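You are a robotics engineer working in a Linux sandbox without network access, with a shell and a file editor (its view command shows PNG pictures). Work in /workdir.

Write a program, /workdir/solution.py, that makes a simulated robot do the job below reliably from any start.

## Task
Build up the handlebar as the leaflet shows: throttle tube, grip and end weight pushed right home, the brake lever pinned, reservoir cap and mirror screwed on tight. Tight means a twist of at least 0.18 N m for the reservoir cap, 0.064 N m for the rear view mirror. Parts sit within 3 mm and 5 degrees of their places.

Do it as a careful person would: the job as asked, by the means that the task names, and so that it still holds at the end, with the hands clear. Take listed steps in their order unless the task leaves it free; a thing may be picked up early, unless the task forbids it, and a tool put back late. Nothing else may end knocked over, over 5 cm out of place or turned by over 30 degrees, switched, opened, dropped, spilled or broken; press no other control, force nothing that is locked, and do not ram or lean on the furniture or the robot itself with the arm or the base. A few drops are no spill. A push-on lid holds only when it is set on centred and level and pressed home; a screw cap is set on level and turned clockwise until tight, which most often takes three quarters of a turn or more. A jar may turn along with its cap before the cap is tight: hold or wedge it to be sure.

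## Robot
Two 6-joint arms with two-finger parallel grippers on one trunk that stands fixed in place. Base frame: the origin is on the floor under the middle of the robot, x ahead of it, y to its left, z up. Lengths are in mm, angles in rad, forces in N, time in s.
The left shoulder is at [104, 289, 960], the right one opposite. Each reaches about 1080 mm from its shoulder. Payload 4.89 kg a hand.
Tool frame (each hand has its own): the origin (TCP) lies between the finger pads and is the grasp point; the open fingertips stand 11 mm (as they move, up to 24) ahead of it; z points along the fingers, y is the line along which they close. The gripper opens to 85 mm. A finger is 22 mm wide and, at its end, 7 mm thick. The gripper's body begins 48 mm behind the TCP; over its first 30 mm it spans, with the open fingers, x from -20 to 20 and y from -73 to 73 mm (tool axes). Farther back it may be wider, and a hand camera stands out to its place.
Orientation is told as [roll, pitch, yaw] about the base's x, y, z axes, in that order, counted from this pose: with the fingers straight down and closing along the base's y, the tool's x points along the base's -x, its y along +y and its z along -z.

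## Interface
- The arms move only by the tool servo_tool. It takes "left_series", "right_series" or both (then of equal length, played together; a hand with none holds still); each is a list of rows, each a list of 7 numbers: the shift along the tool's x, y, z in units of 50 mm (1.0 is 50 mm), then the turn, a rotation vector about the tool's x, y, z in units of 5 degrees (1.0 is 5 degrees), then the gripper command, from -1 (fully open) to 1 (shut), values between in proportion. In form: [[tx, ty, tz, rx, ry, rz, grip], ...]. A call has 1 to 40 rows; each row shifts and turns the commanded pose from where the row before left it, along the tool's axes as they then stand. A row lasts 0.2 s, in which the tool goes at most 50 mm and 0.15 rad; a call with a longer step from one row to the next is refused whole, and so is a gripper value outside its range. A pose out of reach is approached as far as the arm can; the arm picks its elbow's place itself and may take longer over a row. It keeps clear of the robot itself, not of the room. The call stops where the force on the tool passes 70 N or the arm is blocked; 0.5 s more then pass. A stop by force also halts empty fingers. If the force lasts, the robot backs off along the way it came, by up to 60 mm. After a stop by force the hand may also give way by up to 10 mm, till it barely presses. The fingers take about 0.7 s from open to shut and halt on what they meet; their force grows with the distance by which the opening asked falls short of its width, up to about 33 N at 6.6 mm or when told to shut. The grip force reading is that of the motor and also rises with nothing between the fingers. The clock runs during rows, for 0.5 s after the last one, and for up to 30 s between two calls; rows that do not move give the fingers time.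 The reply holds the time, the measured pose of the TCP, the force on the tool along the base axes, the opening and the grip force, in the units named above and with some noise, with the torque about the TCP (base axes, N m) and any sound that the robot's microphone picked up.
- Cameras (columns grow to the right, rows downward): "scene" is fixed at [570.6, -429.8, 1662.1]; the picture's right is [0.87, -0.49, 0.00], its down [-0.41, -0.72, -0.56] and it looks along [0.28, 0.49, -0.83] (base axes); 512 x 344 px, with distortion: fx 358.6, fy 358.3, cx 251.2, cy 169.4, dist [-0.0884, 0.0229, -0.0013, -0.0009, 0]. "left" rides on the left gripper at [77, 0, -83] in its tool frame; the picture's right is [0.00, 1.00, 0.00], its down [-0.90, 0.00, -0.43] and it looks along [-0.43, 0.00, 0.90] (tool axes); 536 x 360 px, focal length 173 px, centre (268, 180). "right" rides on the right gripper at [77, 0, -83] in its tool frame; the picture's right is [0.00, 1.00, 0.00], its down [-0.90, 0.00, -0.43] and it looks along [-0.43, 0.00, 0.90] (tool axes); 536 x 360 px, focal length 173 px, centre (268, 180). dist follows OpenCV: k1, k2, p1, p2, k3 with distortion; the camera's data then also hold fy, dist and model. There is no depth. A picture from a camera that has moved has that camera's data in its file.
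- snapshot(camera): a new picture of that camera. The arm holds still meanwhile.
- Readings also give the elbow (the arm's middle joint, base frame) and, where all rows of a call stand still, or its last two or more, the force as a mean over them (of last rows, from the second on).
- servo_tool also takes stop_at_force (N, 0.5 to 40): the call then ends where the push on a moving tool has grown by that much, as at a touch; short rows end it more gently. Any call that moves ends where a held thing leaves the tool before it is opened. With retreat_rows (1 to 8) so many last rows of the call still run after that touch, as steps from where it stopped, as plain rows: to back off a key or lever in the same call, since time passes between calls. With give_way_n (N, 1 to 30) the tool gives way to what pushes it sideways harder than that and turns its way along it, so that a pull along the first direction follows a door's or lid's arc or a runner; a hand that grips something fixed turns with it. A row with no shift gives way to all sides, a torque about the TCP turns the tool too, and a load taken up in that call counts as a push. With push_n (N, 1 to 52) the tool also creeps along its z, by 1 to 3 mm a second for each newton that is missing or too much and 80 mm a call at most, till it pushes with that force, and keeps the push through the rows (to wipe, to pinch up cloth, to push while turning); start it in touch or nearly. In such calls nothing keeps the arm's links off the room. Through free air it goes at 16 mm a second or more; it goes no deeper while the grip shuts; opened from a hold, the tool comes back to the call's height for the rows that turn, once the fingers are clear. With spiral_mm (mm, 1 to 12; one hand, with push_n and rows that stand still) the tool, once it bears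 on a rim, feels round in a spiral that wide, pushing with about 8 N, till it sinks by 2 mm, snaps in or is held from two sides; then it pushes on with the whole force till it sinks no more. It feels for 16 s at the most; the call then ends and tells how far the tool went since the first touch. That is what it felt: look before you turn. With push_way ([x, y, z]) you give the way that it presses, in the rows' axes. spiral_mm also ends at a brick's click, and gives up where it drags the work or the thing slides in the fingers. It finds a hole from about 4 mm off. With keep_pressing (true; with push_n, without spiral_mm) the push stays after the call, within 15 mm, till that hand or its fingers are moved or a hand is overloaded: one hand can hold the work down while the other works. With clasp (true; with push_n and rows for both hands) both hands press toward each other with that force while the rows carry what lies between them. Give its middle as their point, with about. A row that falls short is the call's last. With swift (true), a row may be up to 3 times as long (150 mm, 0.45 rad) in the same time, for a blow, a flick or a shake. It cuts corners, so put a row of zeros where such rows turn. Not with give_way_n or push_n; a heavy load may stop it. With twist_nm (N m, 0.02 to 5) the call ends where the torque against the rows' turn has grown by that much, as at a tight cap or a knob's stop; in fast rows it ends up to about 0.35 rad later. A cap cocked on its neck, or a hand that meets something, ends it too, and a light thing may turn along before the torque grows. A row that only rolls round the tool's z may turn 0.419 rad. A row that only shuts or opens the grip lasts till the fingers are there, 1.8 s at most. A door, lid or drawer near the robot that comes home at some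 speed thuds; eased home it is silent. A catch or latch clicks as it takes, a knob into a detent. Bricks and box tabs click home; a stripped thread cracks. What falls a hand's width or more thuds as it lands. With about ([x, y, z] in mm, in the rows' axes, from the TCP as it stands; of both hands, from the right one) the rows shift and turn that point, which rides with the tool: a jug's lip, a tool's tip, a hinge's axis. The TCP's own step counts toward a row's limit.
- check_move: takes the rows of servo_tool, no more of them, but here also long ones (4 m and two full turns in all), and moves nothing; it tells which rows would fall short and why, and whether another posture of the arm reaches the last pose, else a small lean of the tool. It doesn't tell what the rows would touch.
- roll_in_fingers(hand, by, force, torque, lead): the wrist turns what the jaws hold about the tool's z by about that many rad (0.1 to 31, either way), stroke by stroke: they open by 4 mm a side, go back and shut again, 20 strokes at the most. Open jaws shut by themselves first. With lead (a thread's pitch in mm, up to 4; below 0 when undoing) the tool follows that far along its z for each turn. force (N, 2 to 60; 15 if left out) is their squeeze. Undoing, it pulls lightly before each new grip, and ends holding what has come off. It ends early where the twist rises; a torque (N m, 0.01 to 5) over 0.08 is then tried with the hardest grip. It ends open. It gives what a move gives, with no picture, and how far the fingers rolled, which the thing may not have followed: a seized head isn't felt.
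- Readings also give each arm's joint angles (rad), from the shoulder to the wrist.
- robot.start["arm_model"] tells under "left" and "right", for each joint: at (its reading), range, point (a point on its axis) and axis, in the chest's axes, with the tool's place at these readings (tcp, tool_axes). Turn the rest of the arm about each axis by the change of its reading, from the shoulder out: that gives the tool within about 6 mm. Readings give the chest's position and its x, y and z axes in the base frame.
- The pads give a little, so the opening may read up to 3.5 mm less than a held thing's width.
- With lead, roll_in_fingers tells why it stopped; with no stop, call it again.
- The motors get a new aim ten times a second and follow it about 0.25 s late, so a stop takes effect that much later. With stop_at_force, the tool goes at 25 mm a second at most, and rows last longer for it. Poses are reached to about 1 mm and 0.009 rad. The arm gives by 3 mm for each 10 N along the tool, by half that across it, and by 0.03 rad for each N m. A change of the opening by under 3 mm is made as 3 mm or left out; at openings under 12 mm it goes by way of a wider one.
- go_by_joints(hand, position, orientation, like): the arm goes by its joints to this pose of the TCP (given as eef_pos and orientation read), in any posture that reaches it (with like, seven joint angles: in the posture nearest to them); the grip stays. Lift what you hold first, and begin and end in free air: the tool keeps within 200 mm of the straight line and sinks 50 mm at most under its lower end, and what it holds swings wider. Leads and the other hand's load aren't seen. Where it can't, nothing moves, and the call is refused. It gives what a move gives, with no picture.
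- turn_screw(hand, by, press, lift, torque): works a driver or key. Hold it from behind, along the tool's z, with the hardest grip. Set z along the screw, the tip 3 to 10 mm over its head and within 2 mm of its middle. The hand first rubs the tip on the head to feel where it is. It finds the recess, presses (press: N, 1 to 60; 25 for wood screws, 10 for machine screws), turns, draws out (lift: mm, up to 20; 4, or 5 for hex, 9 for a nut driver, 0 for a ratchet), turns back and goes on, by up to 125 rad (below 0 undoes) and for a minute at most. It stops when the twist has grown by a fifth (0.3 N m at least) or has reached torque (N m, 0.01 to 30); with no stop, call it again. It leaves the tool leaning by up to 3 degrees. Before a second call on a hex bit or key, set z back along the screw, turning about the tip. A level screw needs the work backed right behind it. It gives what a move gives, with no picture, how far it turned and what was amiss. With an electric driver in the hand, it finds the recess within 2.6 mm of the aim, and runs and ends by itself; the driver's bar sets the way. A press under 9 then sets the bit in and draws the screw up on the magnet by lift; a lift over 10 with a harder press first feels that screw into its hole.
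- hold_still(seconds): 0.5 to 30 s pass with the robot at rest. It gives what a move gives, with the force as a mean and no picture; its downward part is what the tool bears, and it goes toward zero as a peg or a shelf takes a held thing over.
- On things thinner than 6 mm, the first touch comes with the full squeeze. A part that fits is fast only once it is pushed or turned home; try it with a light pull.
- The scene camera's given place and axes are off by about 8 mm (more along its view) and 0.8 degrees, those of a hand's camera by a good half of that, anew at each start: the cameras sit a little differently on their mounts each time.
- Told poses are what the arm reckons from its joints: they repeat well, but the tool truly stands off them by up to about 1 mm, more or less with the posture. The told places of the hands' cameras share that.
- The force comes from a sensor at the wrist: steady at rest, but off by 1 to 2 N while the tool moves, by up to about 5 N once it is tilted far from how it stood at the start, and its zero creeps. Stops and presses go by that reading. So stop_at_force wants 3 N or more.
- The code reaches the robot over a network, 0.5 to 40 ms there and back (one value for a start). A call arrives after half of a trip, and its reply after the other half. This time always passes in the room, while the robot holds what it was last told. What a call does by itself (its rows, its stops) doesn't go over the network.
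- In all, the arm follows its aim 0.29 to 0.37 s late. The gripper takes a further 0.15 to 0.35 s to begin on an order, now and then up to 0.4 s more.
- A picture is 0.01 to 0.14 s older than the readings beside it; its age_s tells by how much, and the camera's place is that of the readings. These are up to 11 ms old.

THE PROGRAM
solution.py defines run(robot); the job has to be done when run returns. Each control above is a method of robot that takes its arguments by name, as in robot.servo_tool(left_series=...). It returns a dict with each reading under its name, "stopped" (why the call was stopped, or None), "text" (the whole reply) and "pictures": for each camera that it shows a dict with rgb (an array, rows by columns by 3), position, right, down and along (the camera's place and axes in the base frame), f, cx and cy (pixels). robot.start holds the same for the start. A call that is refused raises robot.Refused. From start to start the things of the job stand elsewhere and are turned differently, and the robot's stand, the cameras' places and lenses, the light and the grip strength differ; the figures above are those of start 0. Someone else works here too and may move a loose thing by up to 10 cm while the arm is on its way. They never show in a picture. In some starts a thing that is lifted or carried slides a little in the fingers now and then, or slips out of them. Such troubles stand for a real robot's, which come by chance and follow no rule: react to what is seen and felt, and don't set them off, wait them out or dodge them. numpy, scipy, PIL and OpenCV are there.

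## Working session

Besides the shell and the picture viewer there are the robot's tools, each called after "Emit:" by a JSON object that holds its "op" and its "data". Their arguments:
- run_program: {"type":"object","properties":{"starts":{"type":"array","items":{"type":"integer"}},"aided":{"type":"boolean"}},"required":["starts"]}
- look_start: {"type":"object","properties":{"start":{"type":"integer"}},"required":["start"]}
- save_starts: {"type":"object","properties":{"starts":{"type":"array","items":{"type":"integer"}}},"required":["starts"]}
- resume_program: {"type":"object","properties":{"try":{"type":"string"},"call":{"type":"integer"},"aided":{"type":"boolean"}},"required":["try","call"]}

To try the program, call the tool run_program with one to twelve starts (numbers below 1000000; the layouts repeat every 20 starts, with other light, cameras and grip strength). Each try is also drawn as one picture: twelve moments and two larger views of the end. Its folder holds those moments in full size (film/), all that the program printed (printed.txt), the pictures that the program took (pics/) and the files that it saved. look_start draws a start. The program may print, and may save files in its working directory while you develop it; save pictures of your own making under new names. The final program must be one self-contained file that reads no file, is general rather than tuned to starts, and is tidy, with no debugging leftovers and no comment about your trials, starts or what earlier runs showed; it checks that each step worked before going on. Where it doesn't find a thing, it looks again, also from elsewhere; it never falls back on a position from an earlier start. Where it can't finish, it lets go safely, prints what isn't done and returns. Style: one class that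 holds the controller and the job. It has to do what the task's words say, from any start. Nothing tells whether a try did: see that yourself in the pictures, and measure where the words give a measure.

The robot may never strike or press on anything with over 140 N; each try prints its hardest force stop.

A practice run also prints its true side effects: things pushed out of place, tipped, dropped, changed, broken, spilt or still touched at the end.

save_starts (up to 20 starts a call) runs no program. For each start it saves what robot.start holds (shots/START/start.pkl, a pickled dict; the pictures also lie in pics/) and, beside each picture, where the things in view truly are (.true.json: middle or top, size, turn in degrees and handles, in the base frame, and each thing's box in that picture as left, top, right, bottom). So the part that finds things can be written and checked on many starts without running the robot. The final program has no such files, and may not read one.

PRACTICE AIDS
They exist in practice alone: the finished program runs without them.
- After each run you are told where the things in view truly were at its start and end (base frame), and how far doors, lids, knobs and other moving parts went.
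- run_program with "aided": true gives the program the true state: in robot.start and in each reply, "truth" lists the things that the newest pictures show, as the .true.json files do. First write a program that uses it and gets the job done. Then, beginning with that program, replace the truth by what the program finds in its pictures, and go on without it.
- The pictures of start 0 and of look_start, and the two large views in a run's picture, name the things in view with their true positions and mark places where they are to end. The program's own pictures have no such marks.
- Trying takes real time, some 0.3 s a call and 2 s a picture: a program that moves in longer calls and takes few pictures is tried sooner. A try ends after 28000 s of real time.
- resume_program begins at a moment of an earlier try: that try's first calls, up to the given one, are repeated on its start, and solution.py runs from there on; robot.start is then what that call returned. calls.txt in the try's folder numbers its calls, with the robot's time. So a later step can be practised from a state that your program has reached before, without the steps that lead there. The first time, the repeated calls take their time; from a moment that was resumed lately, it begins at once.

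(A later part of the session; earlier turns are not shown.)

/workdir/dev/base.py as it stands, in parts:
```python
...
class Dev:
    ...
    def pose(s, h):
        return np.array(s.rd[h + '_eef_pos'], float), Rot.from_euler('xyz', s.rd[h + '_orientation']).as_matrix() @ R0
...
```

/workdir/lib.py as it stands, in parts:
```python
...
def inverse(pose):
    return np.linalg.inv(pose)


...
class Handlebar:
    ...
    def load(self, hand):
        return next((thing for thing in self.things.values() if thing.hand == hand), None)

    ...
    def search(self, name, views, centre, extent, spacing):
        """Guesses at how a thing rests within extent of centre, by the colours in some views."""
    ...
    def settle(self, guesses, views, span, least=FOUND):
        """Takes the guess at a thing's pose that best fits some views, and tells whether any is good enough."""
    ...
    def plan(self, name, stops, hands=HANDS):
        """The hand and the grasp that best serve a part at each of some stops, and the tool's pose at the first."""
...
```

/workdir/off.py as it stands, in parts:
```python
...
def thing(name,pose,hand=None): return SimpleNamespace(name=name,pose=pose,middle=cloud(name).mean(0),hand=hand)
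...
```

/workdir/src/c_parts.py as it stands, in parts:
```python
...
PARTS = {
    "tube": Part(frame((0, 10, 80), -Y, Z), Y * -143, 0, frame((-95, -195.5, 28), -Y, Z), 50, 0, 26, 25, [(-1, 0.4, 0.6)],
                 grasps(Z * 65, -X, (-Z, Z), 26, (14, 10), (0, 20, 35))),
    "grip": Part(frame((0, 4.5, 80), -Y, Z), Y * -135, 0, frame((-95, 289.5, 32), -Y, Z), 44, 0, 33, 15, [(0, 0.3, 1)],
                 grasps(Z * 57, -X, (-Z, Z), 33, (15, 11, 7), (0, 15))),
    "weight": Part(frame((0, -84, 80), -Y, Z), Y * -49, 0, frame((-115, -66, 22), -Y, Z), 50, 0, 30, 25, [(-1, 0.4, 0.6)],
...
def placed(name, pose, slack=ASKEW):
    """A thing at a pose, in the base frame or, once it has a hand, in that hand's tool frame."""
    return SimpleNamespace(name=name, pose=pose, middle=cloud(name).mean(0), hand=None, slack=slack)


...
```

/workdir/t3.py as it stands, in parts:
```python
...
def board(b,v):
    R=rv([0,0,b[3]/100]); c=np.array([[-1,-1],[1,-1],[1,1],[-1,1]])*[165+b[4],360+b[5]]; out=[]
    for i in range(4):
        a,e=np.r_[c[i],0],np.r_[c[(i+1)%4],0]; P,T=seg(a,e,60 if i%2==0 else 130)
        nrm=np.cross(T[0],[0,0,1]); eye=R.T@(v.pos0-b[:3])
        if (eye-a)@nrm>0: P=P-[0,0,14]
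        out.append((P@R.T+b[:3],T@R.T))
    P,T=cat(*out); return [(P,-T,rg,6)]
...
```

```bash
cd /workdir; cat src/e_vision.py src/f_plan.py
```

```text
    # ---- Pictures

    def snap(self, hand):
        """A view: the hand camera's picture, with the arms as they stand."""
        rgb = self.robot.snapshot(camera=hand)["pictures"][hand]["rgb"].astype(np.float32)
        tools = {side: self.tool(side) for side in HANDS}
        arms = [(tools[hand], hand_shape(round(self.width(hand)))[:-3])]
        arms += self.arm(OTHER[hand], tools[OTHER[hand]], self.width(OTHER[hand]))
        return SimpleNamespace(rgb=rgb, camera=hand, tools=tools, arms=arms, pose=tools[hand], middle=np.zeros(3),
                               hand=None, maps=None)

    def eye(self, view):
        return view.pose @ self.mounts[view.camera].pose

    def project(self, view, points):
        """The pixels of points, their depths, and which of them lie in the picture."""
        local = carry(inverse(self.eye(view)), points)
        depth = np.maximum(local[..., 2], 1)
        centre = np.array([self.lens["cx"], self.lens["cy"]]) - 0.5
        pixels = local[..., :2] / depth[..., None] * self.lens["f"] + centre
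        return pixels, depth, (depth > 15) & (np.abs(pixels - centre) < centre - 4).all(-1)

    def scenery(self, view, ignore=()):
        return view.arms + [(self.where(thing, view), SHAPES[name]) for name, thing in self.things.items()
                            if name not in ignore]

    def colours(self, view):
        """A view's colour maps, for which the board in it tells the exposure and the colour cast."""
        if view.maps is None:
            spots = carry(self.things["board"].pose, np.mgrid[-150:151:12, -348:349:12, :1].reshape(3, -1).T)
            pixels, _, shown = self.project(view, spots)
            shown &= ~hidden(self.eye(view)[:3, 3], spots, self.scenery(view))
            if shown.sum() > 30:
                self.wood[view.camera] = np.median(sample(view.rgb, pixels[shown]), 0)
            view.maps = colour_maps(view.rgb, self.wood[view.camera])
        return view.maps

    # ---- Fitting shapes to pictures

    def outline(self, thing, view):
        """The visible points of a thing's outline, their outward normals and their colours."""
        pose, eye = self.where(thing, view), self.eye(view)[:3, 3]
        pieces = [piece for piece in SHAPES[thing.name] if piece.colour]
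        rims = [silhouette(piece, carry(inverse(pose), eye), 0.012) for piece in pieces]
        points = carry(pose, np.vstack([rim[0] for rim in rims]))
        normals = np.vstack([rim[1] for rim in rims]) @ pose[:3, :3].T
        colours = np.repeat([piece.colour for piece in pieces], [len(rim[0]) for rim in rims])
        _, depth, shown = self.project(view, points)
        beside = points + normals * depth[:, None] * 0.008
        scenery = self.scenery(view, [thing.name]) + [(pose, SHAPES[thing.name])]
        shown[shown] = ~hidden(eye, beside[shown], scenery, colours[shown])
        return points[shown], normals[shown], colours[shown]

    def edges(self, view, points, normals, colours, span):
        """Seeks the edges across outline points, up to span pixels off.

        Gives their offsets in pixels, how plain they are from 0 to 1, and the pixels that a millimetre makes.
        """
        pixels, depth, _ = self.project(view, points)
        across = (normals @ self.eye(view)[:3, :3])[:, :2]
        scale = self.lens["f"] / depth / np.linalg.norm(across, axis=1)
        across /= np.linalg.norm(across, axis=1)[:, None]
        offsets = np.arange(-span - 3, span + 3.1, 0.5)
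        lines = pixels[:, None] + across[:, None] * offsets[:, None]
        beside = across[:, None, ::-1] * (0.8, -0.8)
        profile = np.mean([sample(view.rgb, lines + beside * side) for side in (-1, 0, 1)], 0)
        match = np.zeros(lines.shape[:2])
        for colour in set(colours):
            match[colours == colour] = sample(self.colours(view)[colour], lines[colours == colour])
        match = gaussian_filter1d(match, 1.5, 1)
        steep = np.linalg.norm(gaussian_filter1d(np.log(profile + 20), 1.5, 1, order=1), axis=2)
        peak = (steep[:, 6:-6] >= steep[:, 5:-7]) & (steep[:, 6:-6] >= steep[:, 7:-5])
        plain = peak * np.minimum(steep[:, 6:-6] / 0.05, 1) * (0.1 + 0.9 * match[:, 2:-10]) * (1 - 0.7 * match[:, 10:-2])
        best = (plain * steep[:, 6:-6] ** 0.25 * np.exp(-0.5 * (offsets[6:-6] / span) ** 2)).argmax(1)
        rows = np.arange(len(points))
        window = profile[rows[:, None], best[:, None] + np.arange(2, 11)]
        rise = np.maximum(np.diff(np.einsum("nsc,nc->ns", window, window[:, -1] - window[:, 0])), 0) ** 2
        fine = rise @ np.arange(-1.75, 2, 0.5) / (rise.sum(1) + 1e-9)
        return offsets[best + 6] + fine, plain[rows, best], scale

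    def fit(self, views, loose, spans=(6, 4, 2, 2)):
        """Moves things, camera mounts and views till the outlines lie on the pictures' edges.

        loose lists them, each with how far it is likely to be off: three shifts and three turns, along the axes
        of its hand if it rides on one. Each thing gets a score for each view, from 0 to 1, and the count of its
        outline's points in that view.
        """
        slot = {id(item): slice(6 * index, 6 * index + 6) for index, (item, _) in enumerate(loose)}
        stiffness = 1 / np.concatenate([slack for _, slack in loose]) ** 2
        moved = np.zeros(len(stiffness))
        things = [item for item, _ in loose if hasattr(item, "name")]
        for span in spans:
            slopes, offsets, weights = [np.zeros((0, len(moved)))], [[]], [[]]
            for thing in things:
                thing.scores, thing.counts = np.zeros((2, len(views)))
            for (index, view), thing in product(enumerate(views), things):
                points, normals, colours = self.outline(thing, view)
                if not len(points):
                    continue
                offset, plain, scale = self.edges(view, points, normals, colours, span)
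                thing.scores[index], thing.counts[index] = np.mean(plain * np.exp(-offset ** 2 / 2)), len(points)
                slope = np.zeros((len(points), len(moved)))
                for item, sign in ((thing, 1), (self.mounts[view.camera], -1), (view, -1)):
                    if id(item) in slot:
                        axes = view.tools[item.hand][:3, :3] if item.hand else np.eye(3)
                        levers = np.cross(points - carry(self.where(item, view), item.middle), normals)
                        slope[:, slot[id(item)]] = np.hstack([normals @ axes, np.radians(levers @ axes)]) * sign
                slopes.append(slope * scale[:, None])
                offsets.append(offset)
                weights.append(plain)
            slopes, offsets, weights = np.vstack(slopes), np.concatenate(offsets), np.concatenate(weights)
            step = np.zeros(len(moved))
            for tolerance in np.geomspace(span, span / 4, 5):
                weighted = slopes.T * weights / (1 + ((offsets - slopes @ step) / tolerance) ** 2)
                step = np.linalg.solve(weighted @ slopes + np.diag(stiffness), weighted @ offsets - stiffness * moved)
            moved += step
            for item, _ in loose:
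                change = step[slot[id(item)]]
                item.pose = shift(change[:3]) @ twist(change[3:], carry(item.pose, item.middle)) @ item.pose

    @staticmethod
    def score(thing):
        return (thing.scores @ thing.counts) / (thing.counts.sum() + 10)

    def viewpoint(self, hand, points, toward, gap=170, side=None):
        """Takes a view of points from gap mm off, as near to the direction toward as reach, room and sight allow."""
        target, obstacles = points.mean(0), self.obstacles(hand)
        blinds = [(pose, shape) for pose, shape in obstacles
                  if min(distance(piece, carry(inverse(pose), target)) for piece in shape) > 0]
        side = self.tool(hand)[:3, 0] if side is None else side
        ways = [unit(toward), Z, *(way for lean in np.radians((20, 35, 50, 65, 75))
                                   for way in ring(Z * np.cos(lean), Z, np.sin(lean), 12))]
        rolls = {roll: twist(Z * roll) @ twist(Y * 8) @ shift(-CAMERA[:3, 3]) for roll in range(-180, 180, 30)}
        choices = []
        for way in ways:
            cost = angle(way, toward) + 150 * hidden(target + way * gap, points, blinds).mean()
            for far in (1, 1.4):
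                eye = frame(target + way * gap * far, -way, side + 1e-3)
                choices += [(cost + 60 * far + abs(roll) / 4, eye @ tool) for roll, tool in rolls.items()]
        tools = (tool for _, tool in sorted(choices, key=lambda choice: choice[0]) if self.spare(hand, [tool]) > 10
                 and self.clearance(hand, [tool], self.width(hand), obstacles) >= 25)
        for tool in islice(tools, 6):
            way = self.route(hand, tool)
            if way:
                self.go(hand, tool, way)
                return self.snap(hand)
        raise RuntimeError(f"the {hand} hand finds no place to look from")

    # ---- Finding things

    def sight_map(self, view, scenery, colour=None):
        """For every second pixel of a view, how far it sees."""
        rows, columns = np.mgrid[:view.rgb.shape[0]:2, :view.rgb.shape[1]:2] + 0.5
        ways = np.stack([columns - self.lens["cx"], rows - self.lens["cy"], np.full(rows.shape, self.lens["f"])], -1)
        eye = self.eye(view)
        ways = (ways / np.linalg.norm(ways, axis=-1, keepdims=True)).reshape(-1, 3) @ eye[:3, :3].T
        return cv2.erode(sight(eye[:3, 3], ways, scenery, colour).reshape(rows.shape).astype(np.float32), None)

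    def gather(self, points, layers):
        """The sum of what some views' maps show at points, and the number of the views that see them."""
        total, count = np.zeros((2, *points.shape[:-1]))
        for view, image, sights in layers:
            pixels, _, shown = self.project(view, points)
            shown &= sample(sights, pixels / 2) > np.linalg.norm(points - self.eye(view)[:3, 3], axis=-1) - 10
            total += shown * sample(image, pixels)
            count += shown
        return total, count

    def find_board(self, views):
        """The pose where an oblong of the board's size stands out most in red against what lies round it."""
        layers = [(view, np.log((view.rgb[..., 0] + 20) / (view.rgb[..., 1] + 20)), self.sight_map(view, view.arms))
                  for view in views]
        grid = np.mgrid[-700:701:10, -900:901:10, :1].transpose(1, 2, 3, 0)[:, :, 0]
        found = []
        for height, yaw in product(range(660, 870, 15), range(-45, 46, 5)):
            plane = shift(750, 0, height) @ twist(Z * yaw)
            inner, outer = (cv2.boxFilter(np.dstack(self.gather(carry(plane, grid), layers)), -1, size, normalize=False)
                            for size in ((71, 33), (79, 41)))
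            rim = outer - inner
            level = outer[..., 0] / (outer[..., 1] + 1)
            contrast = (inner[..., 0] - level * inner[..., 1]) / np.sqrt(inner[..., 1] + rim[..., 1] + 500)
            found.append((contrast.max(), plane @ shift(grid.reshape(-1, 3)[contrast.argmax()])))
        return max(found, key=lambda entry_: entry_[0])[1]

    def search(self, name, views, centre, extent, spacing):
        """Guesses at how a thing rests within extent of centre, by the colours in some views."""
        board = self.things["board"].pose
        anchor, marks = landmarks(name)
        rests = [shift(Z * (level - lowest(name, turn))) @ turn for turn, level, _, _ in RESTS[name]]
        x, y, _ = carry(inverse(board), centre)
        low = np.array([max(x - extent[0], BENCH_EDGE), y - extent[1], BENCH + 1])
        high = np.array([x + extent[0], y + extent[1], max(carry(rest, cloud(name))[:, 2].max() for rest in rests) + 10])
        grid = np.stack(np.meshgrid(*map(np.arange, low, high, [spacing] * 3), indexing="ij"), -1)
        volumes = {}
        for colour in marks:
            layers = [(view, self.colours(view)[colour], self.sight_map(view, self.scenery(view, [name]), colour))
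                      for view in views]
            total, seen = self.gather(carry(board, grid), layers)
            volumes[colour] = (total + 0.1) / (seen + 0.5)

        def evidence(points, colour):
            cells = np.moveaxis(((points - low) / spacing + 0.5).astype(int), -1, 0)
            return volumes[colour].flat[np.ravel_multi_index(cells, grid.shape[:3], mode="clip")]

        guesses = []
        for rest, (_, _, yaws, slack) in zip(rests, RESTS[name]):
            spots = grid[:, :, 0].reshape(-1, 3) * (1, 1, 0) + Z * carry(rest, anchor)[2]
            spots = spots[np.argsort(-evidence(spots, SHAPES[name][0].colour))[:800]]
            poses = [twist(Z * yaw) @ shift(-carry(rest, anchor)) @ rest for yaw in np.arange(yaws) * 360 / yaws]
            chances = np.array([sum(evidence(spots[:, None] + carry(pose, rows[:, :3]), colour) @ rows[:, 3]
                                    for colour, rows in marks.items()) for pose in poses])
            for _ in range(3):
                yaw, spot = np.unravel_index(chances.argmax(), chances.shape)
                guesses.append((chances.max(), placed(name, board @ shift(spots[spot]) @ poses[yaw], slack)))
                alike = np.cos((np.arange(yaws) - yaw) * 2 * np.pi / yaws) > 0.7
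                chances[np.ix_(alike, np.linalg.norm(spots - spots[spot], axis=1) < 20)] = 0
        best = max(chance for chance, _ in guesses)
        return [thing for chance, thing in guesses if chance > max(0.6 * best, 0.1)]

    def settle(self, guesses, views, span, least=FOUND):
        """Takes the guess at a thing's pose that best fits some views, and tells whether any is good enough."""
        def merit(thing):
            return self.score(thing) + 0.06 * (thing.slack == FLAT)

        for spans, keep in (((span, 3), 4), ((2, 2), 1)):
            for thing in guesses:
                self.fit(views, [(thing, thing.slack)], spans)
            guesses = sorted(guesses, key=merit, reverse=True)[:keep]
        if guesses and self.score(guesses[0]) >= least:
            self.things[guesses[0].name] = guesses[0]
            return True
        return False

    # ---- Choosing hands and grasps

    def stations(self, name, hand, grasp, pose, away, tilt):
        """Ways to stand at a part, the cheapest first: the tool at the part, backed off, and with the part moved away.

        tilt is the lean from the vertical that the tool must have, pointing ahead, if it must have one.
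        """
        found = []
        for turn in turns(name, pose):
            tool = turn @ grasp
            off = abs(angle(tool[:3, 2], -Z) - tilt)
            if off < 75 and (not tilt or (off < 11 and tool[0, 2] > 0)):
                tools = [tool, tool @ shift(Z * -STANDOFF), shift(away) @ tool]
                spare = self.spare(hand, tools)
                if spare > 0:
                    cost = off * (3 if tilt else 0.6) + abs(self.posture(hand, tool)[1]) / 12 + max(30 - spare, 0)
                    found.append((cost, tools))
        return sorted(found, key=lambda station: station[0])

    def roomiest(self, name, hand, stations):
        """Of some stations, the cheapest that has room for the hand, where little room counts as a cost."""
        part, best = PARTS[name], (np.inf, None)
        ground = [(self.things[floor].pose, SHAPES[floor]) for floor in ("board", "bench")]
        others = self.obstacles(hand, (name, "board", "bench", OTHER[hand]))
        for cost, (tool, backed, away) in stations:
            if cost >= best[0]:
                break
            legs = [([tool, *self.line(hand, tool, backed, 12)], part.opening), ([tool, *self.line(hand, tool, away, 25)], part.width)]
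            if all(self.clearance(hand, poses[:1], opening, ground) > 0.6 for poses, opening in legs):
                gap = min(self.clearance(hand, poses, opening, others) for poses, opening in legs)
                if gap > 0.5 and cost + 8 * max(5 - gap, 0) < best[0]:
                    best = (cost + 8 * max(5 - gap, 0), tool)
        return best

    def plan(self, name, stops, hands=HANDS):
        """The hand and the grasp that best serve a part at each of some stops, and the tool's pose at the first."""
        choices, best = [], (np.inf, None)
        for hand, (cost, grasp) in product(hands, PARTS[name].grasps):
            stations = [self.stations(name, hand, grasp, *stop) for stop in stops]
            if all(stations):
                choices.append((cost + sum(found[0][0] for found in stations), cost, hand, grasp, stations))
        for least, cost, hand, grasp, stations in sorted(choices, key=lambda choice: choice[0]):
            if least >= best[0]:
                break
            tools = []
            for found in stations:
                more, tool = self.roomiest(name, hand, found) if cost < best[0] else (np.inf, None)
                cost += more
                tools.append(tool)
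            if cost < best[0]:
                best = (cost, SimpleNamespace(hand=hand, grasp=grasp, tool=tools[0]))
        return best[1]

    def home(self, name):
        return self.things["jig"].pose @ PARTS[name].home

    def home_stop(self, name):
        part, jig = PARTS[name], self.things["jig"].pose
        away = jig[:3, :3] @ part.ready - self.home(name)[:3, 2] * part.short
        return self.home(name) @ shift(Z * part.short), away, 70 * (name == "grip")

    def direct_plan(self, name, pose):
        """A plan that takes a part from this pose to the jig. The soft grip rides on the lower finger of a tilted hand."""
        if name == "grip" and angle(pose[:3, 2], self.home(name)[:3, 2]) > 40:
            return None
        return self.plan(name, [(pose, LIFT, 50 * (name == "grip")), self.home_stop(name)])

    def resting_places(self, name):
        """Free places on the board from which a part can be taken to the jig, its holder first."""
        board, holder = self.things["board"].pose, PARTS[name].holder
        spots = sorted((board @ shift(-115, y, 0) for y in range(-160, 260, 30)), key=lambda spot: abs(spot[1, 3]))
        rests = {"pin": [LYING, twist(Z * 180) @ LYING], "mirror": [], "tube": [], "grip": [], "weight": []}.get(name, [UPRIGHT])
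        places = [(spot @ shift(Z * -lowest(name, rest)) @ rest, 25, "") for spot in spots for rest in rests]
        for pose, room, own in [(board @ holder, 0, "holders")] + places if holder is not None else places:
            points, others = carry(pose, cloud(name)), self.obstacles("left", (name, own, "board", "bench", "right"))
            free = all(distance(piece, carry(inverse(at), points)).min() > room for at, shape in others for piece in shape)
            if free and self.direct_plan(name, pose):
                yield pose
```

```bash
cd /workdir; cat src/g_job.py dev/tail.py mk.sh res.py
```

```text
    # ---- Looking for things

    def survey(self):
        """Finds the board and the jig, how the cameras truly sit, and then the leaflet and the parts."""
        views = self.overview(0)
        pose = self.find_board(views)
        self.things.update({name: placed(name, pose) for name in ("board", "bench", "holders", "jig")})
        board, jig = self.things["board"], self.things["jig"]
        mounts = [(self.mounts[hand], (5, 5, 5, 0.5, 0.5, 0.5)) for hand in HANDS]
        self.fit(views, [(board, (30, 30, 30, 0.3, 0.3, 5)), *mounts], (16, 10, 6, 3))
        jig.pose = board.pose
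        for hand in HANDS:
            outward = SIDE[hand] * Y
            spot = carry(board.pose, [[-70, 0, 40]]) + 130 * outward
            for toward, side in ((Z, outward), (Z + 0.7 * outward, outward), (Z - 0.8 * X, -X),
                                 (Z - 0.5 * outward, -outward), (Z, -outward)):
                views.append(self.viewpoint(hand, spot, toward, 290, side))
            self.park(hand)
        self.fit(views, [(board, (10, 10, 10, 0.1, 0.1, 2)), *mounts], (10, 5, 3))
        jig.pose = board.pose
        self.fit(views, [(board, STEADY), (jig, (10, 10, 1, 0.1, 0.1, 3)), *mounts], (5, 3, 2, 2))
        self.things["bench"].pose = self.things["holders"].pose = board.pose
        if min(self.score(board), self.score(jig)) < FOUND:
            raise RuntimeError("the board with the jig was not found")
        views = views[:2] + views[2::2]
        self.settle(self.search("leaflet", views, carry(board.pose, X * 350), (250, 600), 15), views, 14, 0.2)
        for name in ("grip", "tube", "weight", "lever", "mirror", "cap", "diaphragm", "plate", "pin"):
            self.scan(name, views)

    def overview(self, round_):
        """Views from high over the bench, from other places in each round."""
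        views = []
        for hand in HANDS:
            self.park(OTHER[hand])
            for x, y, lean in [[(740, 190, 0)], [(700, 60, 10), (720, 380, 0)], [(620, 250, -10), (800, 280, 30)]][round_ % 3]:
                self.go(hand, shift(x, SIDE[hand] * y, 1130 - 40 * (round_ > 0)) @ twist(Y * -lean) @ DOWN)
                views.append(self.snap(hand))
        self.park(HANDS[-1])
        return views

    def scan(self, name, views):
        """Seeks a part all over the bench."""
        self.things.pop(name, None)
        guesses = self.search(name, views, self.things["board"].pose[:3, 3], (300, 520), 4 if name == "pin" else 5)
        return self.settle(guesses, views, 5)

    def close_views(self, points):
        """Views of some points from two sides, by the hand that is nearer to them."""
        hand = min(HANDS, key=lambda side: np.linalg.norm(self.shoulders[side] - points.mean(0)))
        self.park(OTHER[hand])
        gap = 130 + np.ptp(points, axis=0).max() / 2
        return [self.viewpoint(hand, points, toward, gap, -X) for toward in (Z - 0.9 * X - 0.3 * SIDE[hand] * Y, Z + SIDE[hand] * Y)]

    def locate(self, name):
        """Looks closely at a part where it was last seen, and all over the bench if it is not there. Gives the views."""
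        for round_ in range(1, 7):
            if name not in self.things and not self.scan(name, self.overview(round_)):
                continue
            known = self.things.pop(name)
            middle = carry(known.pose, known.middle)
            self.things[name] = known
            views = self.close_views(self.spots(known))
            if not self.settle([placed(name, known.pose, known.slack), *self.on_jig(name, middle)], views, 5, 0):
                continue
            if self.depth_left(name) is None or self.score(self.things[name]) < FOUND:
                guesses = [self.things[name], *self.search(name, views, middle, [60 + np.ptp(cloud(name), axis=0).max()] * 2, 3)]
                if not self.settle(guesses, views, 4):
                    del self.things[name]
                    continue
            if np.linalg.norm(carry(self.things[name].pose, known.middle) - middle) < 30:
                return views
        raise RuntimeError(f"the {name} is nowhere to be seen")

    def spots(self, thing):
        points = cloud(thing.name)
        return carry(self.where(thing), points[::len(points) // 40 + 1])

    def on_jig(self, name, near):
        """Guesses at a part that is at home or on its way in, if that is near."""
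        home, way = self.home(name), self.things["jig"].pose[:3, :3] @ PARTS[name].ready
        if np.linalg.norm(home[:3, 3] - near) > 260:
            return []
        way = way * (1, 1, name != "lever")
        parts = np.arange(0, np.linalg.norm(way) - 10, 8)
        return [placed(name, shift(unit(way) * part) @ home, ON_JIG) for part in parts]

    def offset(self, name, pose=None):
        """How far a part is from its place, in the axes of that place, and by how many degrees it is askew."""
        error = inverse(self.home(name)) @ (self.where(self.things[name]) if pose is None else pose)
        return error[:3, 3], angle(error[:3, 2], Z) if name in ROUND | {"mirror"} else np.linalg.norm(turn_of(error))

    def depth_left(self, name):
        """How much farther a part that has started on its way in has to go; None if it has not started."""
        off, askew = self.offset(name)
        if name == "lever":
            return np.linalg.norm(off) if np.linalg.norm(off) < 25 and askew < 25 else None
        started = np.hypot(*off[:2]) < 6 and -5 < off[2] < np.linalg.norm(PARTS[name].ready) - 12 and askew < 15
        return off[2] if started else None

    def seated(self, name):
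        off, askew = self.offset(name)
        return np.linalg.norm(off) < 2 and askew < 4.5

    # ---- Taking and leaving parts

    def confirm(self, thing, hand, views):
        """Takes a new view and refines a resting part's pose with it; the part must still be there."""
        views.append(self.snap(hand))
        self.fit(views, [(thing, thing.slack)], (3, 2, 2))
        if thing.counts[-1] > 8 and thing.scores[-1] < 0.5 * self.score(thing):
            raise RuntimeError(f"the {thing.name} is no longer where it was seen")

    def take(self, name, plan, views, squeeze):
        """Goes to a part, checks that it is still there, and closes the fingers on it."""
        thing, part, hand = self.things[name], PARTS[name], plan.hand
        self.park(OTHER[hand])
        self.set_fingers(hand, part.opening)
        self.go(hand, plan.tool @ shift(Z * -STANDOFF))
        tool = plan.tool
        for gap in (12, 0):
            before = carry(thing.pose, thing.middle)
            self.confirm(thing, hand, views)
            tool = shift(carry(thing.pose, thing.middle) - before) @ tool
            self.slide(hand, tool @ shift(Z * -gap), stop_at_force=6)
            if (inverse(tool) @ self.tool(hand))[2, 3] < -gap - 3:
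                raise RuntimeError(f"the fingers met something before the {name}")
        self.confirm(thing, hand, views)
        self.set_fingers(hand, squeeze)
        if abs(self.width(hand) - part.width) > 3 and name != "grip":
            raise RuntimeError(f"the fingers closed to {self.width(hand)} mm on the {name}")
        thing.hand, thing.pose = hand, inverse(self.tool(hand)) @ thing.pose
        thing.pose = shift(Y * -carry(thing.pose, self.pinch(name, plan.grasp))[1]) @ thing.pose

    @staticmethod
    def pinch(name, grasp):
        return carry(grasp, Z * (fingertip(PARTS[name].width) - 5))

    def lift(self, thing):
        self.slide(thing.hand, shift(LIFT) @ self.tool(thing.hand), PARTS[thing.name].pace / 3)
        self.check_hold(thing, [self.snap(thing.hand)])

    def check_hold(self, thing, views):
        """Finds how a held part lies in the fingers and, where another hand looks on, where the jig is against it."""
        hand, name = thing.hand, thing.name
        others = [(self.things["jig"], STEADY), *((view, DRIFT) for view in views[1:])] if len(views) > 1 else []
        if self.width(hand) > PARTS[name].width - 4 or name == "grip":
            self.fit(views, [(thing, HELD), *others])
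            if self.score(thing) < SURE:
                pads = Z * fingertip(self.width(hand))
                guesses = [placed(name, shift(x, 0, z) @ twist(Y * turn, pads) @ thing.pose, HELD)
                           for x, z, turn in product((0, -10, 10), (0, 8), (0, -15, 15, -35, 35))]
                for guess in guesses:
                    guess.hand = hand
                self.settle(guesses, views, 6, self.score(thing) + 0.05)
                thing = self.things[name]
                self.fit(views, [(thing, HELD), *others], (3, 2))
            if self.score(thing) > FOUND - 0.08:
                return
        raise RuntimeError(f"the {name} is not in the {hand} hand")

    def let_go(self, hand):
        """Opens the fingers off what they hold and backs the hand away."""
        thing = self.load(hand)
        if thing:
            thing.pose, thing.hand, thing.slack = self.where(thing), None, ASKEW
            self.set_fingers(hand, PARTS[thing.name].opening)
        self.back_off(hand)

    def back_off(self, hand):
        tool = self.tool(hand)
        for gap in (STANDOFF, 35, 20):
            if self.spare(hand, [tool @ shift(Z * -gap)]) > -5:
                self.slide(hand, tool @ shift(Z * -gap), 12)
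                return

    def bring(self, thing, pose, away, tilt=0):
        """Carries a held part to where it stands off a pose by away."""
        hand, name = thing.hand, thing.name
        tool = self.roomiest(name, hand, self.stations(name, hand, inverse(thing.pose), pose, away, tilt))[1]
        if tool is None:
            raise RuntimeError(f"the {name} cannot be set in as it lies in the fingers")
        self.go(hand, shift(away) @ tool)

    def move_over(self, name, views):
        """Lays a part down where and as it can be taken to the jig."""
        thing = self.things[name]
        for pose in islice(self.resting_places(name), 8):
            plan = self.plan(name, [(thing.pose, LIFT, 0), (pose, LIFT, 0)])
            if plan:
                self.take(name, plan, views, PARTS[name].squeeze)
                self.lift(thing)
                self.bring(self.things[name], pose, LIFT)
                self.push(plan.hand, -Z, LIFT[2] + 4, 3)
                self.let_go(plan.hand)
                return
        raise RuntimeError(f"no hand can take the {name} as it lies")

    # ---- Setting parts in

    def push(self, hand, way, length, force, **options):
        """Moves along a way till the push grows by force, and tells whether it did."""
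        return self.slide(hand, shift(unit(way) * length) @ self.tool(hand), 4, stop_at_force=force, **options)

    def aligned(self, thing, offset):
        """The tool pose that puts a held part square to its place and off it by offset (in the jig's axes)."""
        home, pose = self.home(thing.name), self.where(thing)
        if thing.name in ROUND:
            home = frame(home[:3, 3], home[:3, 2], pose[:3, 0])
        return shift(self.things["jig"].pose[:3, :3] @ offset) @ home @ inverse(thing.pose)

    def line_up(self, name):
        """Holds a part ready before its place, watched by both cameras till it stands right."""
        part, hand, jig = PARTS[name], self.things[name].hand, self.things["jig"]
        self.bring(self.things[name], *self.home_stop(name))
        self.reserved[hand] = [self.aligned(self.things[name], part.ready * 0)]
        mouth = carry(jig.pose, part.home[:3, 3] + part.ready - unit(part.ready) * 8) + ring(X * 0, Z, 7, 12)
        for _ in range(3):
            views = [self.viewpoint(OTHER[hand], mouth, jig.pose[:3, :3] @ toward, 150) for toward in part.watch]
            self.check_hold(self.things[name], [self.snap(hand), *views])
            goal, tool = self.aligned(self.things[name], part.ready), self.tool(hand)
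            self.slide(hand, goal, 4)
            if np.linalg.norm((goal - tool)[:3, 3]) < 3 and np.linalg.norm(turn_of(inverse(tool) @ goal)) < 2:
                break
        self.reserved[hand] = []

    def feed(self, name, force, enough):
        """Moves a held part in along its axis till it meets force, and feels round the mouth till it is in far enough."""
        thing, axis = self.things[name], self.home(name)[:3, 2]
        hand, start = thing.hand, self.tool(thing.hand)
        for aside in [X * 0, *ring(X * 0, axis, 1, 5), *ring(X * 0, axis, 2, 7)]:
            if aside.any():
                gap = (self.tool(hand) - start)[:3, 3] @ axis + 6
                self.slide(hand, shift(axis * 6) @ self.tool(hand))
                self.slide(hand, shift(axis * gap + aside) @ start)
            self.push(hand, -axis, self.offset(name)[0][2] + 3, force)
            if self.offset(name)[0][2] < enough:
                return
        self.slide(hand, start)
        raise RuntimeError(f"the {name} does not go in")

    def set_in(self, name):
        """Sets a part that is held ready into its place."""
        thing, part = self.things[name], PARTS[name]
        hand, axes = thing.hand, self.things["jig"].pose[:3, :3]
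        if name == "grip":
            self.slide(hand, self.aligned(thing, part.ready + Y * 30), 2)
            self.set_fingers(hand, 0)
        elif name in ("tube", "weight"):
            self.feed(name, 6, np.linalg.norm(part.ready) - 25)
        elif name == "lever":
            self.push(hand, -Z, part.ready[2] + 4, 3)
            self.push(hand, axes[:, 1], 36, 4)
            self.push(hand, -axes[:, 0], 7, 4)
        else:
            self.feed(name, 12 if name == "diaphragm" else 4, {"diaphragm": 3, "mirror": 7}.get(name, part.short + 2.5))
        if name in ("tube", "grip", "weight"):
            self.push_home(name)
        self.let_go(hand)

    def push_home(self, name):
        hand, axis = self.things[name].hand, self.home(name)[:3, 2]
        for _ in range(3):
            if self.push(hand, -axis, max(self.offset(name)[0][2], 0) + 5, 14, give_way_n=4):
                break

    def build(self, name):
        """Gets one part into its place, whatever it finds on looking."""
        for _ in range(8):
            views = self.locate(name)
            if self.seated(name) or (name in ("cap", "mirror") and self.depth_left(name) is not None):
                return
            plan = self.direct_plan(name, self.things[name].pose)
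            if plan is None:
                self.move_over(name, views)
                continue
            self.take(name, plan, views, 32.5 if name == "grip" else PARTS[name].squeeze)
            self.lift(self.things[name])
            self.line_up(name)
            self.set_in(name)
        raise RuntimeError(f"the {name} is not in its place")

    def run(self):
        self.survey()
        for name in PARTS:
            self.build(name)

import pickle, time, base64, zlib, traceback
np.set_printoptions(precision=1, suppress=True, linewidth=200)
NAMES={'throttle tube':'tube','rubber grip':'grip','bar end weight':'weight','brake lever':'lever','pivot pin':'pin','rubber diaphragm':'diaphragm','diaphragm plate':'plate','reservoir cap':'cap','rear view mirror':'mirror','handlebar leaflet':'leaflet','handlebar':'jig'}
class Spy:
    def __init__(s, robot): s.r = robot; s.start = robot.start; s.Refused = robot.Refused; s.n = 0; s.truth = {}
    def __getattr__(s, k):
        def f(**a):
            o = getattr(s.r, k)(**a); s.n += 1; s.last = o
            if k == 'snapshot':
                for t in o.get('truth') or []:
                    if t['name'] in NAMES: s.truth[NAMES[t['name']]] = (s.n, t)
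            else: s.moved = s.n
            return o
        return f
LOG = open('log.txt', 'w')
def log(*a): LOG.write(' '.join(str(x) for x in a) + '\n'); LOG.flush()
def mid(name, pose):
    P = np.vstack([p.points for p in SHAPES[name]]); return carry(pose, (P.min(0) + P.max(0)) / 2)
class Dev(Handlebar):
    cur = None; nv = 0
    def state(s):
        return dict(things={k: dict(vars(t)) for k, t in s.things.items()}, mounts={k: m.pose for k, m in s.mounts.items()}, wood=s.wood, opening=dict(s.opening),
                    extra={k: v for k, v in vars(s).items() if k in ('tight', 'done')})
    def restore(s, d):
        s.things = {k: SimpleNamespace(**t) for k, t in d['things'].items()}; s.wood = d['wood']; s.opening = d['opening']; vars(s).update(d.get('extra', {}))
        for k, p in d['mounts'].items(): s.mounts[k].pose = p
    def snap(s, hand):
        v = super().snap(hand); s.nv += 1
        pickle.dump(dict(rgb=v.rgb.astype(np.uint8), camera=hand, state=s.state(), cur=s.cur, reply={**{k: x for k, x in s.reply.items() if k not in ('pictures', 'text', 'arm_model')}, 'truth': s.robot.last.get('truth')}), open(f'v{s.nv:03d}.pkl', 'wb'))
        return v
    def note(s, tag):
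        t = s.things.get(s.cur); o = f"[{s.robot.n} v{s.nv} {s.reply['time_s']:.0f}s] {s.cur} {tag}"
        if t is not None and 'jig' in s.things:
            off, askew = s.offset(s.cur)
            o += f" off {off} {askew:.1f}" if np.linalg.norm(off) < 170 and (t.hand or s.depth_left(s.cur) is not None) else f" at {mid(s.cur, s.where(t)) - s.things['board'].pose[:3, 3]} tilt {angle(s.where(t)[:3, 2], Z):.0f}"
            if hasattr(t, 'scores'): o += ' s' + ','.join(f'{x:.2f}/{c:.0f}'[1:] for x, c in zip(t.scores, t.counts))
            if t.hand: o += f" {t.hand[0]} w{s.width(t.hand)} F{s.force(t.hand)}"
            n, tr = s.robot.truth.get(s.cur, (-1, None))
            if n > s.robot.moved: o += f" ERR {mid(s.cur, s.where(t)) - tr['centre']} tilt {tr['tilt']}"
        log(o)
    def build(s, name):
        s.cur = name; pickle.dump((s.robot.moved, s.state()), open(f'state_{name}.pkl', 'wb')); t = time.process_time()
        try: return super().build(name)
        finally: log(f'== {name} cpu {time.process_time() - t:.0f}')
def wrap(k):
    f = getattr(Handlebar, k)
    def g(s, *a, **kw):
        try: r = f(s, *a, **kw)
        except RuntimeError as e: s.note(f'{k} FAILED {e}'); raise
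        s.note(k + (f' {r}' if isinstance(r, (bool, np.bool_)) else '')); return r
    setattr(Dev, k, g)
for k in 'locate confirm take check_hold line_up push feed move_over let_go scan press screw_cap screw_mirror recover nudge'.split():
    if hasattr(Handlebar, k): wrap(k)
STATE = None
FROM = None
def run(robot):
    h = Dev(Spy(robot)); h.robot.moved = 0
    try:
        if STATE is None: h.run()
        else:
            h.restore(pickle.loads(zlib.decompress(base64.b64decode(STATE)))); h.survey = lambda: None
            build = h.build; skip = list(PARTS)[:list(PARTS).index(FROM)]
            h.build = lambda name: skip.remove(name) if name in skip else build(name)
            h.run()
    except Exception: log(traceback.format_exc()); print('CRASH', traceback.format_exc()[-300:])
#!/bin/bash
# mk.sh [tail]
cd /workdir; cat src/[a-y]_*.py > lib.py; cat lib.py ${1:-src/z_run.py} > solution.py
# res.py run_dir part : dev solution that resumes at a part's start
import sys,pickle,zlib,base64,subprocess,os
subprocess.run(['./mk.sh','dev/tail.py']); d=sys.argv[1]
n,st=pickle.load(open(f'runs/{d}/state_{sys.argv[2]}.pkl','rb'))
s=open('solution.py').read().replace("STATE = None","STATE = %r"%base64.b64encode(zlib.compress(pickle.dumps(st))).decode()).replace("FROM = None","FROM = %r"%sys.argv[2])
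s=s.replace("lens = robot.start[\"pictures\"][\"left\"]","lens = dict(f=172.8,cx=268,cy=180)").replace('robot.start["arm_model"][hand]["point"][0]','(60,SIDE[hand]*420,0)')
open('solution.py','w').write(s); print('own call',n); os.system(f"wc -l runs/{d}/calls.txt")
```

```bash
cd /workdir; cat off.py; cat t17.py; cat par.sh; cat show.py
```

```text
import os; os.environ['OMP_NUM_THREADS']='1'; os.environ['OPENBLAS_NUM_THREADS']='1'
import glob,pickle,time,json,sys
open('lib.py','w').write(''.join(open(f).read() for f in sorted(glob.glob('src/[a-y]_*.py'))))
exec(compile(open('lib.py').read(),'lib.py','exec'))
np.set_printoptions(precision=2,suppress=True,linewidth=170)
Y0={2:-130,7:-130,11:-130,18:-130,19:-130,1:-80,16:-80,0:70,17:170}
class Fake:
    """kinematics only"""
    class Refused(Exception): pass
    def __init__(s,n):
        s.start=pickle.load(open(f'shots/{n%20}/start.pkl','rb')); s.r={k:v for k,v in s.start.items() if k!='pictures'}; s.calls=0; s.rows=0
    def servo_tool(s,**k):
        for h in HANDS:
            rows=k.get(h+'_series')
            if not rows: continue
            T=shift(s.r[h+'_eef_pos']); T[:3,:3]=Rotation.from_euler('xyz',s.r[h+'_orientation']).as_matrix(); T=T@DOWN
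            for r in rows:
                assert np.linalg.norm(r[:3])<=1.0001 and np.linalg.norm(r[3:6])*5<=(24 if np.linalg.norm(r[3:5])<1e-6 else 8.59),r
                T=T@shift(np.array(r[:3])*50)@twist(np.array(r[3:6])*5); s.r[h+'_grip_width']=(1-r[6])/2*85; s.rows+=1
            s.r[h+'_eef_pos']=T[:3,3]; s.r[h+'_orientation']=Rotation.from_matrix((T@inverse(DOWN))[:3,:3]).as_euler('xyz')
        s.calls+=1; return dict(s.r)
    def snapshot(s,camera): return {'pictures':{camera:{'rgb':s.rgb}}}
def mkview(h,path):
    d=pickle.load(open(path,'rb')); h.reply.update(d['reply']); h.robot.rgb=d['rgb']; v=Handlebar.snap(h,d['camera']); v.d=d; return v
def thing(name,pose,hand=None): return SimpleNamespace(name=name,pose=pose,middle=cloud(name).mean(0),hand=hand)
def tile(ims, cols, out='v/a.png'):
    H = max(i.shape[0] for i in ims); W = max(i.shape[1] for i in ims)
    ims = [np.pad(i, ((0, H - i.shape[0]), (0, W - i.shape[1]), (0, 0))) for i in ims]
    while len(ims) % cols: ims.append(np.zeros_like(ims[0]))
    cv2.imwrite(out, np.vstack([np.hstack(ims[i:i + cols]) for i in range(0, len(ims), cols)]))
def draw(h,v,things,sc=2,at=None,size=(160,120),gain=.7,span=2):
    im=cv2.resize(np.clip(255*(v.rgb[:,:,::-1]/255)**gain,0,255).astype(np.uint8),None,fx=sc,fy=sc,interpolation=cv2.INTER_CUBIC)
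    for t in things:
        P,N,C=h.outline(t,v)
        if not len(P): continue
        o,pl,_=h.edges(v,P,N,C,span); u=h.project(v,P)[0]
        for a,b,c in zip(u,o,pl):
            x,y=((a+.5)*sc-.5).round().astype(int); col=(255,0,255) if c<.25 else (0,255,0) if abs(b)<.6 else (0,0,255) if b>0 else (255,160,0)
            im[y:y+1+(sc>3),x:x+1+(sc>3)]=col
    if at is not None:
        u=h.project(v,np.array(at,float))[0]; w,hh=size; x=int(np.clip(u[0]-w/2,0,536-w)); y=int(np.clip(u[1]-hh/2,0,360-hh)); im=im[y*sc:(y+hh)*sc,x*sc:(x+w)*sc]
    return im
NAMES={'throttle tube':'tube','rubber grip':'grip','bar end weight':'weight','brake lever':'lever','pivot pin':'pin','rubber diaphragm':'diaphragm','diaphragm plate':'plate','reservoir cap':'cap','rear view mirror':'mirror','handlebar leaflet':'leaflet','handlebar':'jig','handlebar board':'board'}
def truths(views):
    T={}
    for v in views:
        for t in v.d['reply'].get('truth') or []:
            if t['name'] in NAMES: T[NAMES[t['name']]]=t
    return T
def centre(t,pose=None):
    P=np.vstack([p.points for p in SHAPES[t.name]]); return carry(t.pose if pose is None else pose,(P.min(0)+P.max(0))/2)
def residuals(h,t,v,R,span=2):
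    P,N,C=h.outline(t,v)
    if not len(P): return
    o,pl,sc=h.edges(v,P,N,C,span); W=h.where(t,v); L=carry(inverse(W),P); n=N@W[:3,:3]
    k=np.array([abs(distance(p,L))+(C!=p.colour)*9 for p in SHAPES[t.name]]).argmin(0)
    for i in set(k): 
        m=(k==i)&(pl>.3); R.setdefault((t.name,i),[]).append(np.c_[o,sc,n,L][m])
def regress(R,round_=ROUND):
    for key in sorted(R):
        D=np.vstack(R[key]); o,sc,n=D[:,0],D[:,1],D[:,2:5]
        if len(o)<20: continue
        if key[0] in round_: A=np.c_[np.hypot(n[:,0],n[:,1]),np.maximum(-n[:,2],0)*-1,np.maximum(n[:,2],0)]; lab='r,z0,z1'
        else: A=np.stack([np.minimum(n,0),np.maximum(n,0)],-1).reshape(-1,6); lab='x0,x1,y0,y1,z0,z1'
        A=A*sc[:,None]; x=np.zeros(A.shape[1])
        for _ in range(8):
            w=1/(1+((o-A@x)/.4)**2); x=np.linalg.solve(A.T*w@A+np.eye(len(x))*3,A.T*w@o)
        p=SHAPES[key[0]][key[1]]; print(key,len(o),np.c_[p.points.min(0),p.points.max(0)].ravel().round(1).tolist(),lab,x.round(1),'mad',np.median(abs(o)).round(2),np.median(abs(o-A@x)).round(2))
exec(open('off.py').read())
def world(n):
    T={}
    for c in ['scene','left','right']:
        for t in json.load(open(f'shots/{n}/pics/000_{c}.true.json'))['things']:
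            if t['name'] in NAMES: T[NAMES[t['name']]]=t
    h=Handlebar(Fake(n)); B=shift(804,Y0.get(n,-30),754)
    for name in ("board", "bench", "holders", "jig"): h.things[name]=placed(name,B)
    for name,p in PARTS.items():
        if p.holder is not None: h.things[name]=placed(name,B@p.holder)
        elif name in T:
            t=T[name]; c=np.array(t['centre']); rel=c-B[:3,3]
            if name=='pin': R=twist(Z*t['yaw'])@twist(Y*90) if t['tilt'] else np.eye(4)
            else: R=twist((-Y if rel[0]<-160 else -X)*t['tilt'])
            th=placed(name,R); th.pose=shift(c-centre(th))@R; h.things[name]=th
            if t['tilt'] in (0,90): th.pose[2,3]+=(754 if c[2]>757 or (name=='pin' and t['tilt'] and c[2]>755) else 740)-lowest(name,th.pose)
    t=T.get('leaflet'); h.things['leaflet']=placed('leaflet',shift(t['centre'][:2],740)@twist(Z*(t['yaw']+90)) if t else B@shift(338,48,-14))
    return h,B
if __name__=='__main__':
  for n in map(int,sys.argv[1:]):
    h,B=world(n); out=[]
    for name in PARTS:
        if name not in h.things: continue
        t0=time.time(); th=h.things[name]; p=h.direct_plan(name,th.pose); tag=''
        if not p:
            tag='RELAY '
            for pose in islice(h.resting_places(name),10):
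                p=h.plan(name,[(th.pose,LIFT,0),(pose,LIFT,0)])
                if p: break
        out.append(f"{name[:4]} {tag}"+(f"{p.hand[0]}{angle(p.tool[:3,2],-Z):.0f}" if p else 'NONE')+(f" {time.time()-t0:.0f}s" if time.time()-t0>2 else ''))
        th.pose=h.home(name)
    print(n,' | '.join(out),flush=True)
#!/bin/bash
# par.sh script "args1" "args2"
cd /workdir; python3 $1 $2 > /tmp/a.txt 2>&1 & sleep 1; python3 $1 $3 > /tmp/b.txt 2>&1; wait; cat /tmp/a.txt /tmp/b.txt
import sys,pickle,cv2,numpy as np
# show.py out scale cols files...
out,sc,cols=sys.argv[1],float(sys.argv[2]),int(sys.argv[3]); ims=[]
for f in sys.argv[4:]:
    crop=None
    if '@' in f: f,c=f.split('@'); crop=[int(x) for x in c.split(',')]
    im=pickle.load(open(f,'rb'))['rgb'][:,:,::-1] if f.endswith('pkl') else cv2.imread(f)
    if crop: im=im[crop[1]:crop[3],crop[0]:crop[2]]
    ims.append(cv2.resize(im,None,fx=sc,fy=sc,interpolation=cv2.INTER_CUBIC if sc>=1 else cv2.INTER_AREA))
H=max(i.shape[0] for i in ims);W=max(i.shape[1] for i in ims)
ims=[np.pad(i,((0,H-i.shape[0]),(0,W-i.shape[1]),(0,0))) for i in ims]
while len(ims)%cols: ims.append(np.zeros_like(ims[0]))
cv2.imwrite(out,np.vstack([np.hstack(ims[i:i+cols]) for i in range(0,len(ims),cols)]))
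```

Emit:
{"op": "run_program", "data": {"starts": [9], "aided": true}}

```text
start 9: the program ran to its end; ended at 105 s after 43 calls; force stops 0; side effects: bar tube is still touched; picture: runs/030_start9/film.png
truly, at the start (base frame, mm): throttle tube middle [709.0, -288.0, 782.0], turned -39.0 degrees; rubber grip middle [709.0, 200.0, 786.0], turned -119.0 degrees; bar end weight middle [689.0, -126.0, 776.0], turned -93.0 degrees; brake lever middle [911.0, -265.0, 770.0], turned -90.0 degrees; pivot pin middle [974.0, -115.0, 756.0], turned -118.0 degrees; rubber diaphragm middle [777.0, 249.0, 760.0], turned -164.0 degrees; diaphragm plate middle [813.0, 320.0, 759.0], turned 178.0 degrees; reservoir cap middle [869.0, 195.0, 763.0], turned -90.0 degrees; rear view mirror middle [929.0, 265.0, 835.0], turned -90.0 degrees
truly, at the end (base frame, mm): throttle tube middle [709.0, -288.0, 821.0], turned 1.0 degrees; rubber grip middle [709.0, 200.0, 786.0], turned -122.0 degrees; bar end weight middle [689.0, -126.0, 776.0], turned -93.0 degrees; brake lever middle [911.0, -265.0, 770.0], turned -90.0 degrees; pivot pin middle [974.0, -115.0, 756.0], turned -118.0 degrees; rubber diaphragm middle [777.0, 249.0, 760.0], turned -164.0 degrees; diaphragm plate middle [813.0, 320.0, 759.0], turned 178.0 degrees; reservoir cap middle [869.0, 195.0, 763.0], turned -90.0 degrees; rear view mirror middle [929.0, 265.0, 835.0], turned -90.0 degrees; handlebar board middle [804.0, -30.0, 761.0], turned -90.0 degrees; handlebar middle [819.0, -4.0, 812.0], turned -90.0 degrees
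CRASH ~~~~~~~~~~~~~~^^^^^^^^^^^^^^^^^^^^^^^^^^^^^^^^
  File "solution.py", line 1197, in g
    try: r = f(s, *a, **kw)
             ~^^^^^^^^^^^^^
  File "solution.py", line 1022, in check_hold
    raise RuntimeError(f"the {name} is not in the {hand} hand")
RuntimeError: the tube is not in the right hand
```

```bash
cd /workdir; head -30 runs/030_start9/log.txt; ls runs/030_start9
```

```text
[29 v12 56s] None scan True
[29 v12 56s] None scan True
[29 v12 56s] None scan True
[29 v12 56s] None scan True
[29 v12 56s] None scan False
[29 v12 56s] None scan True
[29 v12 56s] None scan True
[29 v12 56s] None scan True
[29 v12 56s] None scan True
[33 v14 88s] tube locate at [ -94.9 -257.8   28.1] tilt 90 s.74/121,.71/110 ERR [ 0.2 -0.  -0.1] tilt 90
[36 v15 96s] tube confirm at [ -95.1 -258.1   28.2] tilt 90 s.73/125,.71/112,.70/140 ERR [ 0.1 -0.3  0. ] tilt 90
[38 v16 99s] tube confirm at [ -95.2 -258.1   28.3] tilt 90 s.72/123,.71/112,.70/141,.70/162 ERR [-0.  -0.3  0.1] tilt 90
[40 v17 101s] tube confirm at [ -95.2 -258.1   28.4] tilt 90 s.73/127,.70/112,.71/141,.70/162,.70/161 ERR [-0.1 -0.3  0.2] tilt 90
[41 v17 103s] tube take at [ -86.5 -258.1   28.4] tilt 90 s.73/127,.70/112,.71/141,.70/162,.70/161 r w26.5 F[ 0.3 -0.1  0.6]
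[43 v18 105s] tube check_hold FAILED the tube is not in the right hand at [ -89.7 -258.1   58.1] tilt 111 s.21/130 r w26.5 F[ 0.   0.3 -0.9] ERR [ 5.4 -0.3 -9.1] tilt 90
== tube cpu 5
Traceback (most recent call last):
  File "solution.py", line 1208, in run
    if STATE is None: h.run()
                      ~~~~~^^
  File "solution.py", line 1148, in run
    self.build(name)
    ~~~~~~~~~~^^^^^^
  File "solution.py", line 1192, in build
    try: return super().build(name)
                ~~~~~~~~~~~~~^^^^^^
  File "solution.py", line 1140, in build
    self.lift(self.things[name])
    ~~~~~~~~~^^^^^^^^^^^^^^^^^^^
  File "solution.py", line 1003, in lift
calls.txt
film
film.png
log.txt
pics
printed.txt
solution.py
state_tube.pkl
v001.pkl
v002.pkl
v003.pkl
v004.pkl
v005.pkl
v006.pkl
v007.pkl
v008.pkl
v009.pkl
v010.pkl
v011.pkl
v012.pkl
v013.pkl
v014.pkl
v015.pkl
v016.pkl
v017.pkl
v018.pkl
```

```bash
cd /workdir; python3 - <<'E'
import re
p='src/g_job.py'; s=open(p).read()
s=s.replace("""        tool = plan.tool
        for gap in (12, 0):""","""        tool, thing.pose = plan.tool, plan.tool @ inverse(plan.grasp)
        for gap in (12, 0):""")
s=s.replace("""        guesses = self.search(name, views, self.things["board"].pose[:3, 3], (300, 520), 4 if name == "pin" else 5)
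        return self.settle(guesses, views, 5)""","""        board, holder = self.things["board"].pose, PARTS[name].holder
        guesses = self.search(name, views, board[:3, 3], (300, 520), 4 if name == "pin" else 5)
        if holder is not None:
            guesses.append(placed(name, board @ holder))
        return self.settle(guesses, views, 5)""")
open(p,'w').write(s)
E
./mk.sh dev/tail.py; python3 - <<'E'
import json
for n in range(20):
    T={}
    for c in ['scene','left','right']:
        for t in json.load(open(f'/workdir/shots/{n}/pics/000_{c}.true.json'))['things']:
            T[t['name']]=t
    t=T.get('rear view mirror'); p=T.get('pivot pin')
    print(n, t and (t['centre'],t['yaw'],t['tilt']), p and (p['centre'],p['yaw'],p['tilt']))
E
```

```text
0 ([929.0, 365.0, 835.0], -90.0, 0) ([974.0, 21.0, 756.0], 57.0, 0)
1 ([929.0, 215.0, 835.0], -90.0, 0) None
2 ([929.0, 165.0, 835.0], -90.0, 0) ([972.0, -292.0, 756.0], -57.0, 0)
3 ([929.0, 265.0, 835.0], -90.0, 0) None
4 ([929.0, 265.0, 835.0], -90.0, 0) ([957.0, -104.0, 760.0], 149.0, 90)
5 ([929.0, 265.0, 835.0], -90.0, 0) ([962.0, -107.0, 760.0], 85.0, 90)
6 ([929.0, 265.0, 835.0], -90.0, 0) ([960.0, -124.0, 760.0], -147.0, 90)
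7 ([929.0, 165.0, 835.0], -90.0, 0) ([939.0, -212.0, 760.0], -54.0, 90)
8 ([929.0, 265.0, 835.0], -90.0, 0) ([976.0, -170.0, 756.0], 6.0, 0)
9 ([929.0, 265.0, 835.0], -90.0, 0) ([974.0, -115.0, 756.0], -118.0, 0)
10 ([929.0, 265.0, 835.0], -90.0, 0) ([1009.0, -123.0, 746.0], 82.0, 90)
11 ([929.0, 165.0, 835.0], -90.0, 0) ([907.0, -216.0, 760.0], -132.0, 90)
12 ([929.0, 265.0, 835.0], -90.0, 0) ([950.0, -163.0, 760.0], -166.0, 90)
13 ([929.0, 265.0, 835.0], -90.0, 0) ([967.0, -87.0, 760.0], 180.0, 90)
14 ([929.0, 265.0, 835.0], -90.0, 0) ([950.0, -63.0, 760.0], 12.0, 90)
15 ([929.0, 265.0, 835.0], -90.0, 0) ([964.0, -163.0, 760.0], -32.0, 90)
16 ([929.0, 215.0, 835.0], -90.0, 0) ([913.0, -107.0, 760.0], 40.0, 90)
17 ([929.0, 465.0, 835.0], -90.0, 0) ([962.0, 12.0, 760.0], 13.0, 90)
18 ([929.0, 165.0, 835.0], -90.0, 0) ([913.0, -178.0, 760.0], -59.0, 90)
19 ([929.0, 165.0, 835.0], -90.0, 0) ([921.0, -174.0, 760.0], -30.0, 90)
```

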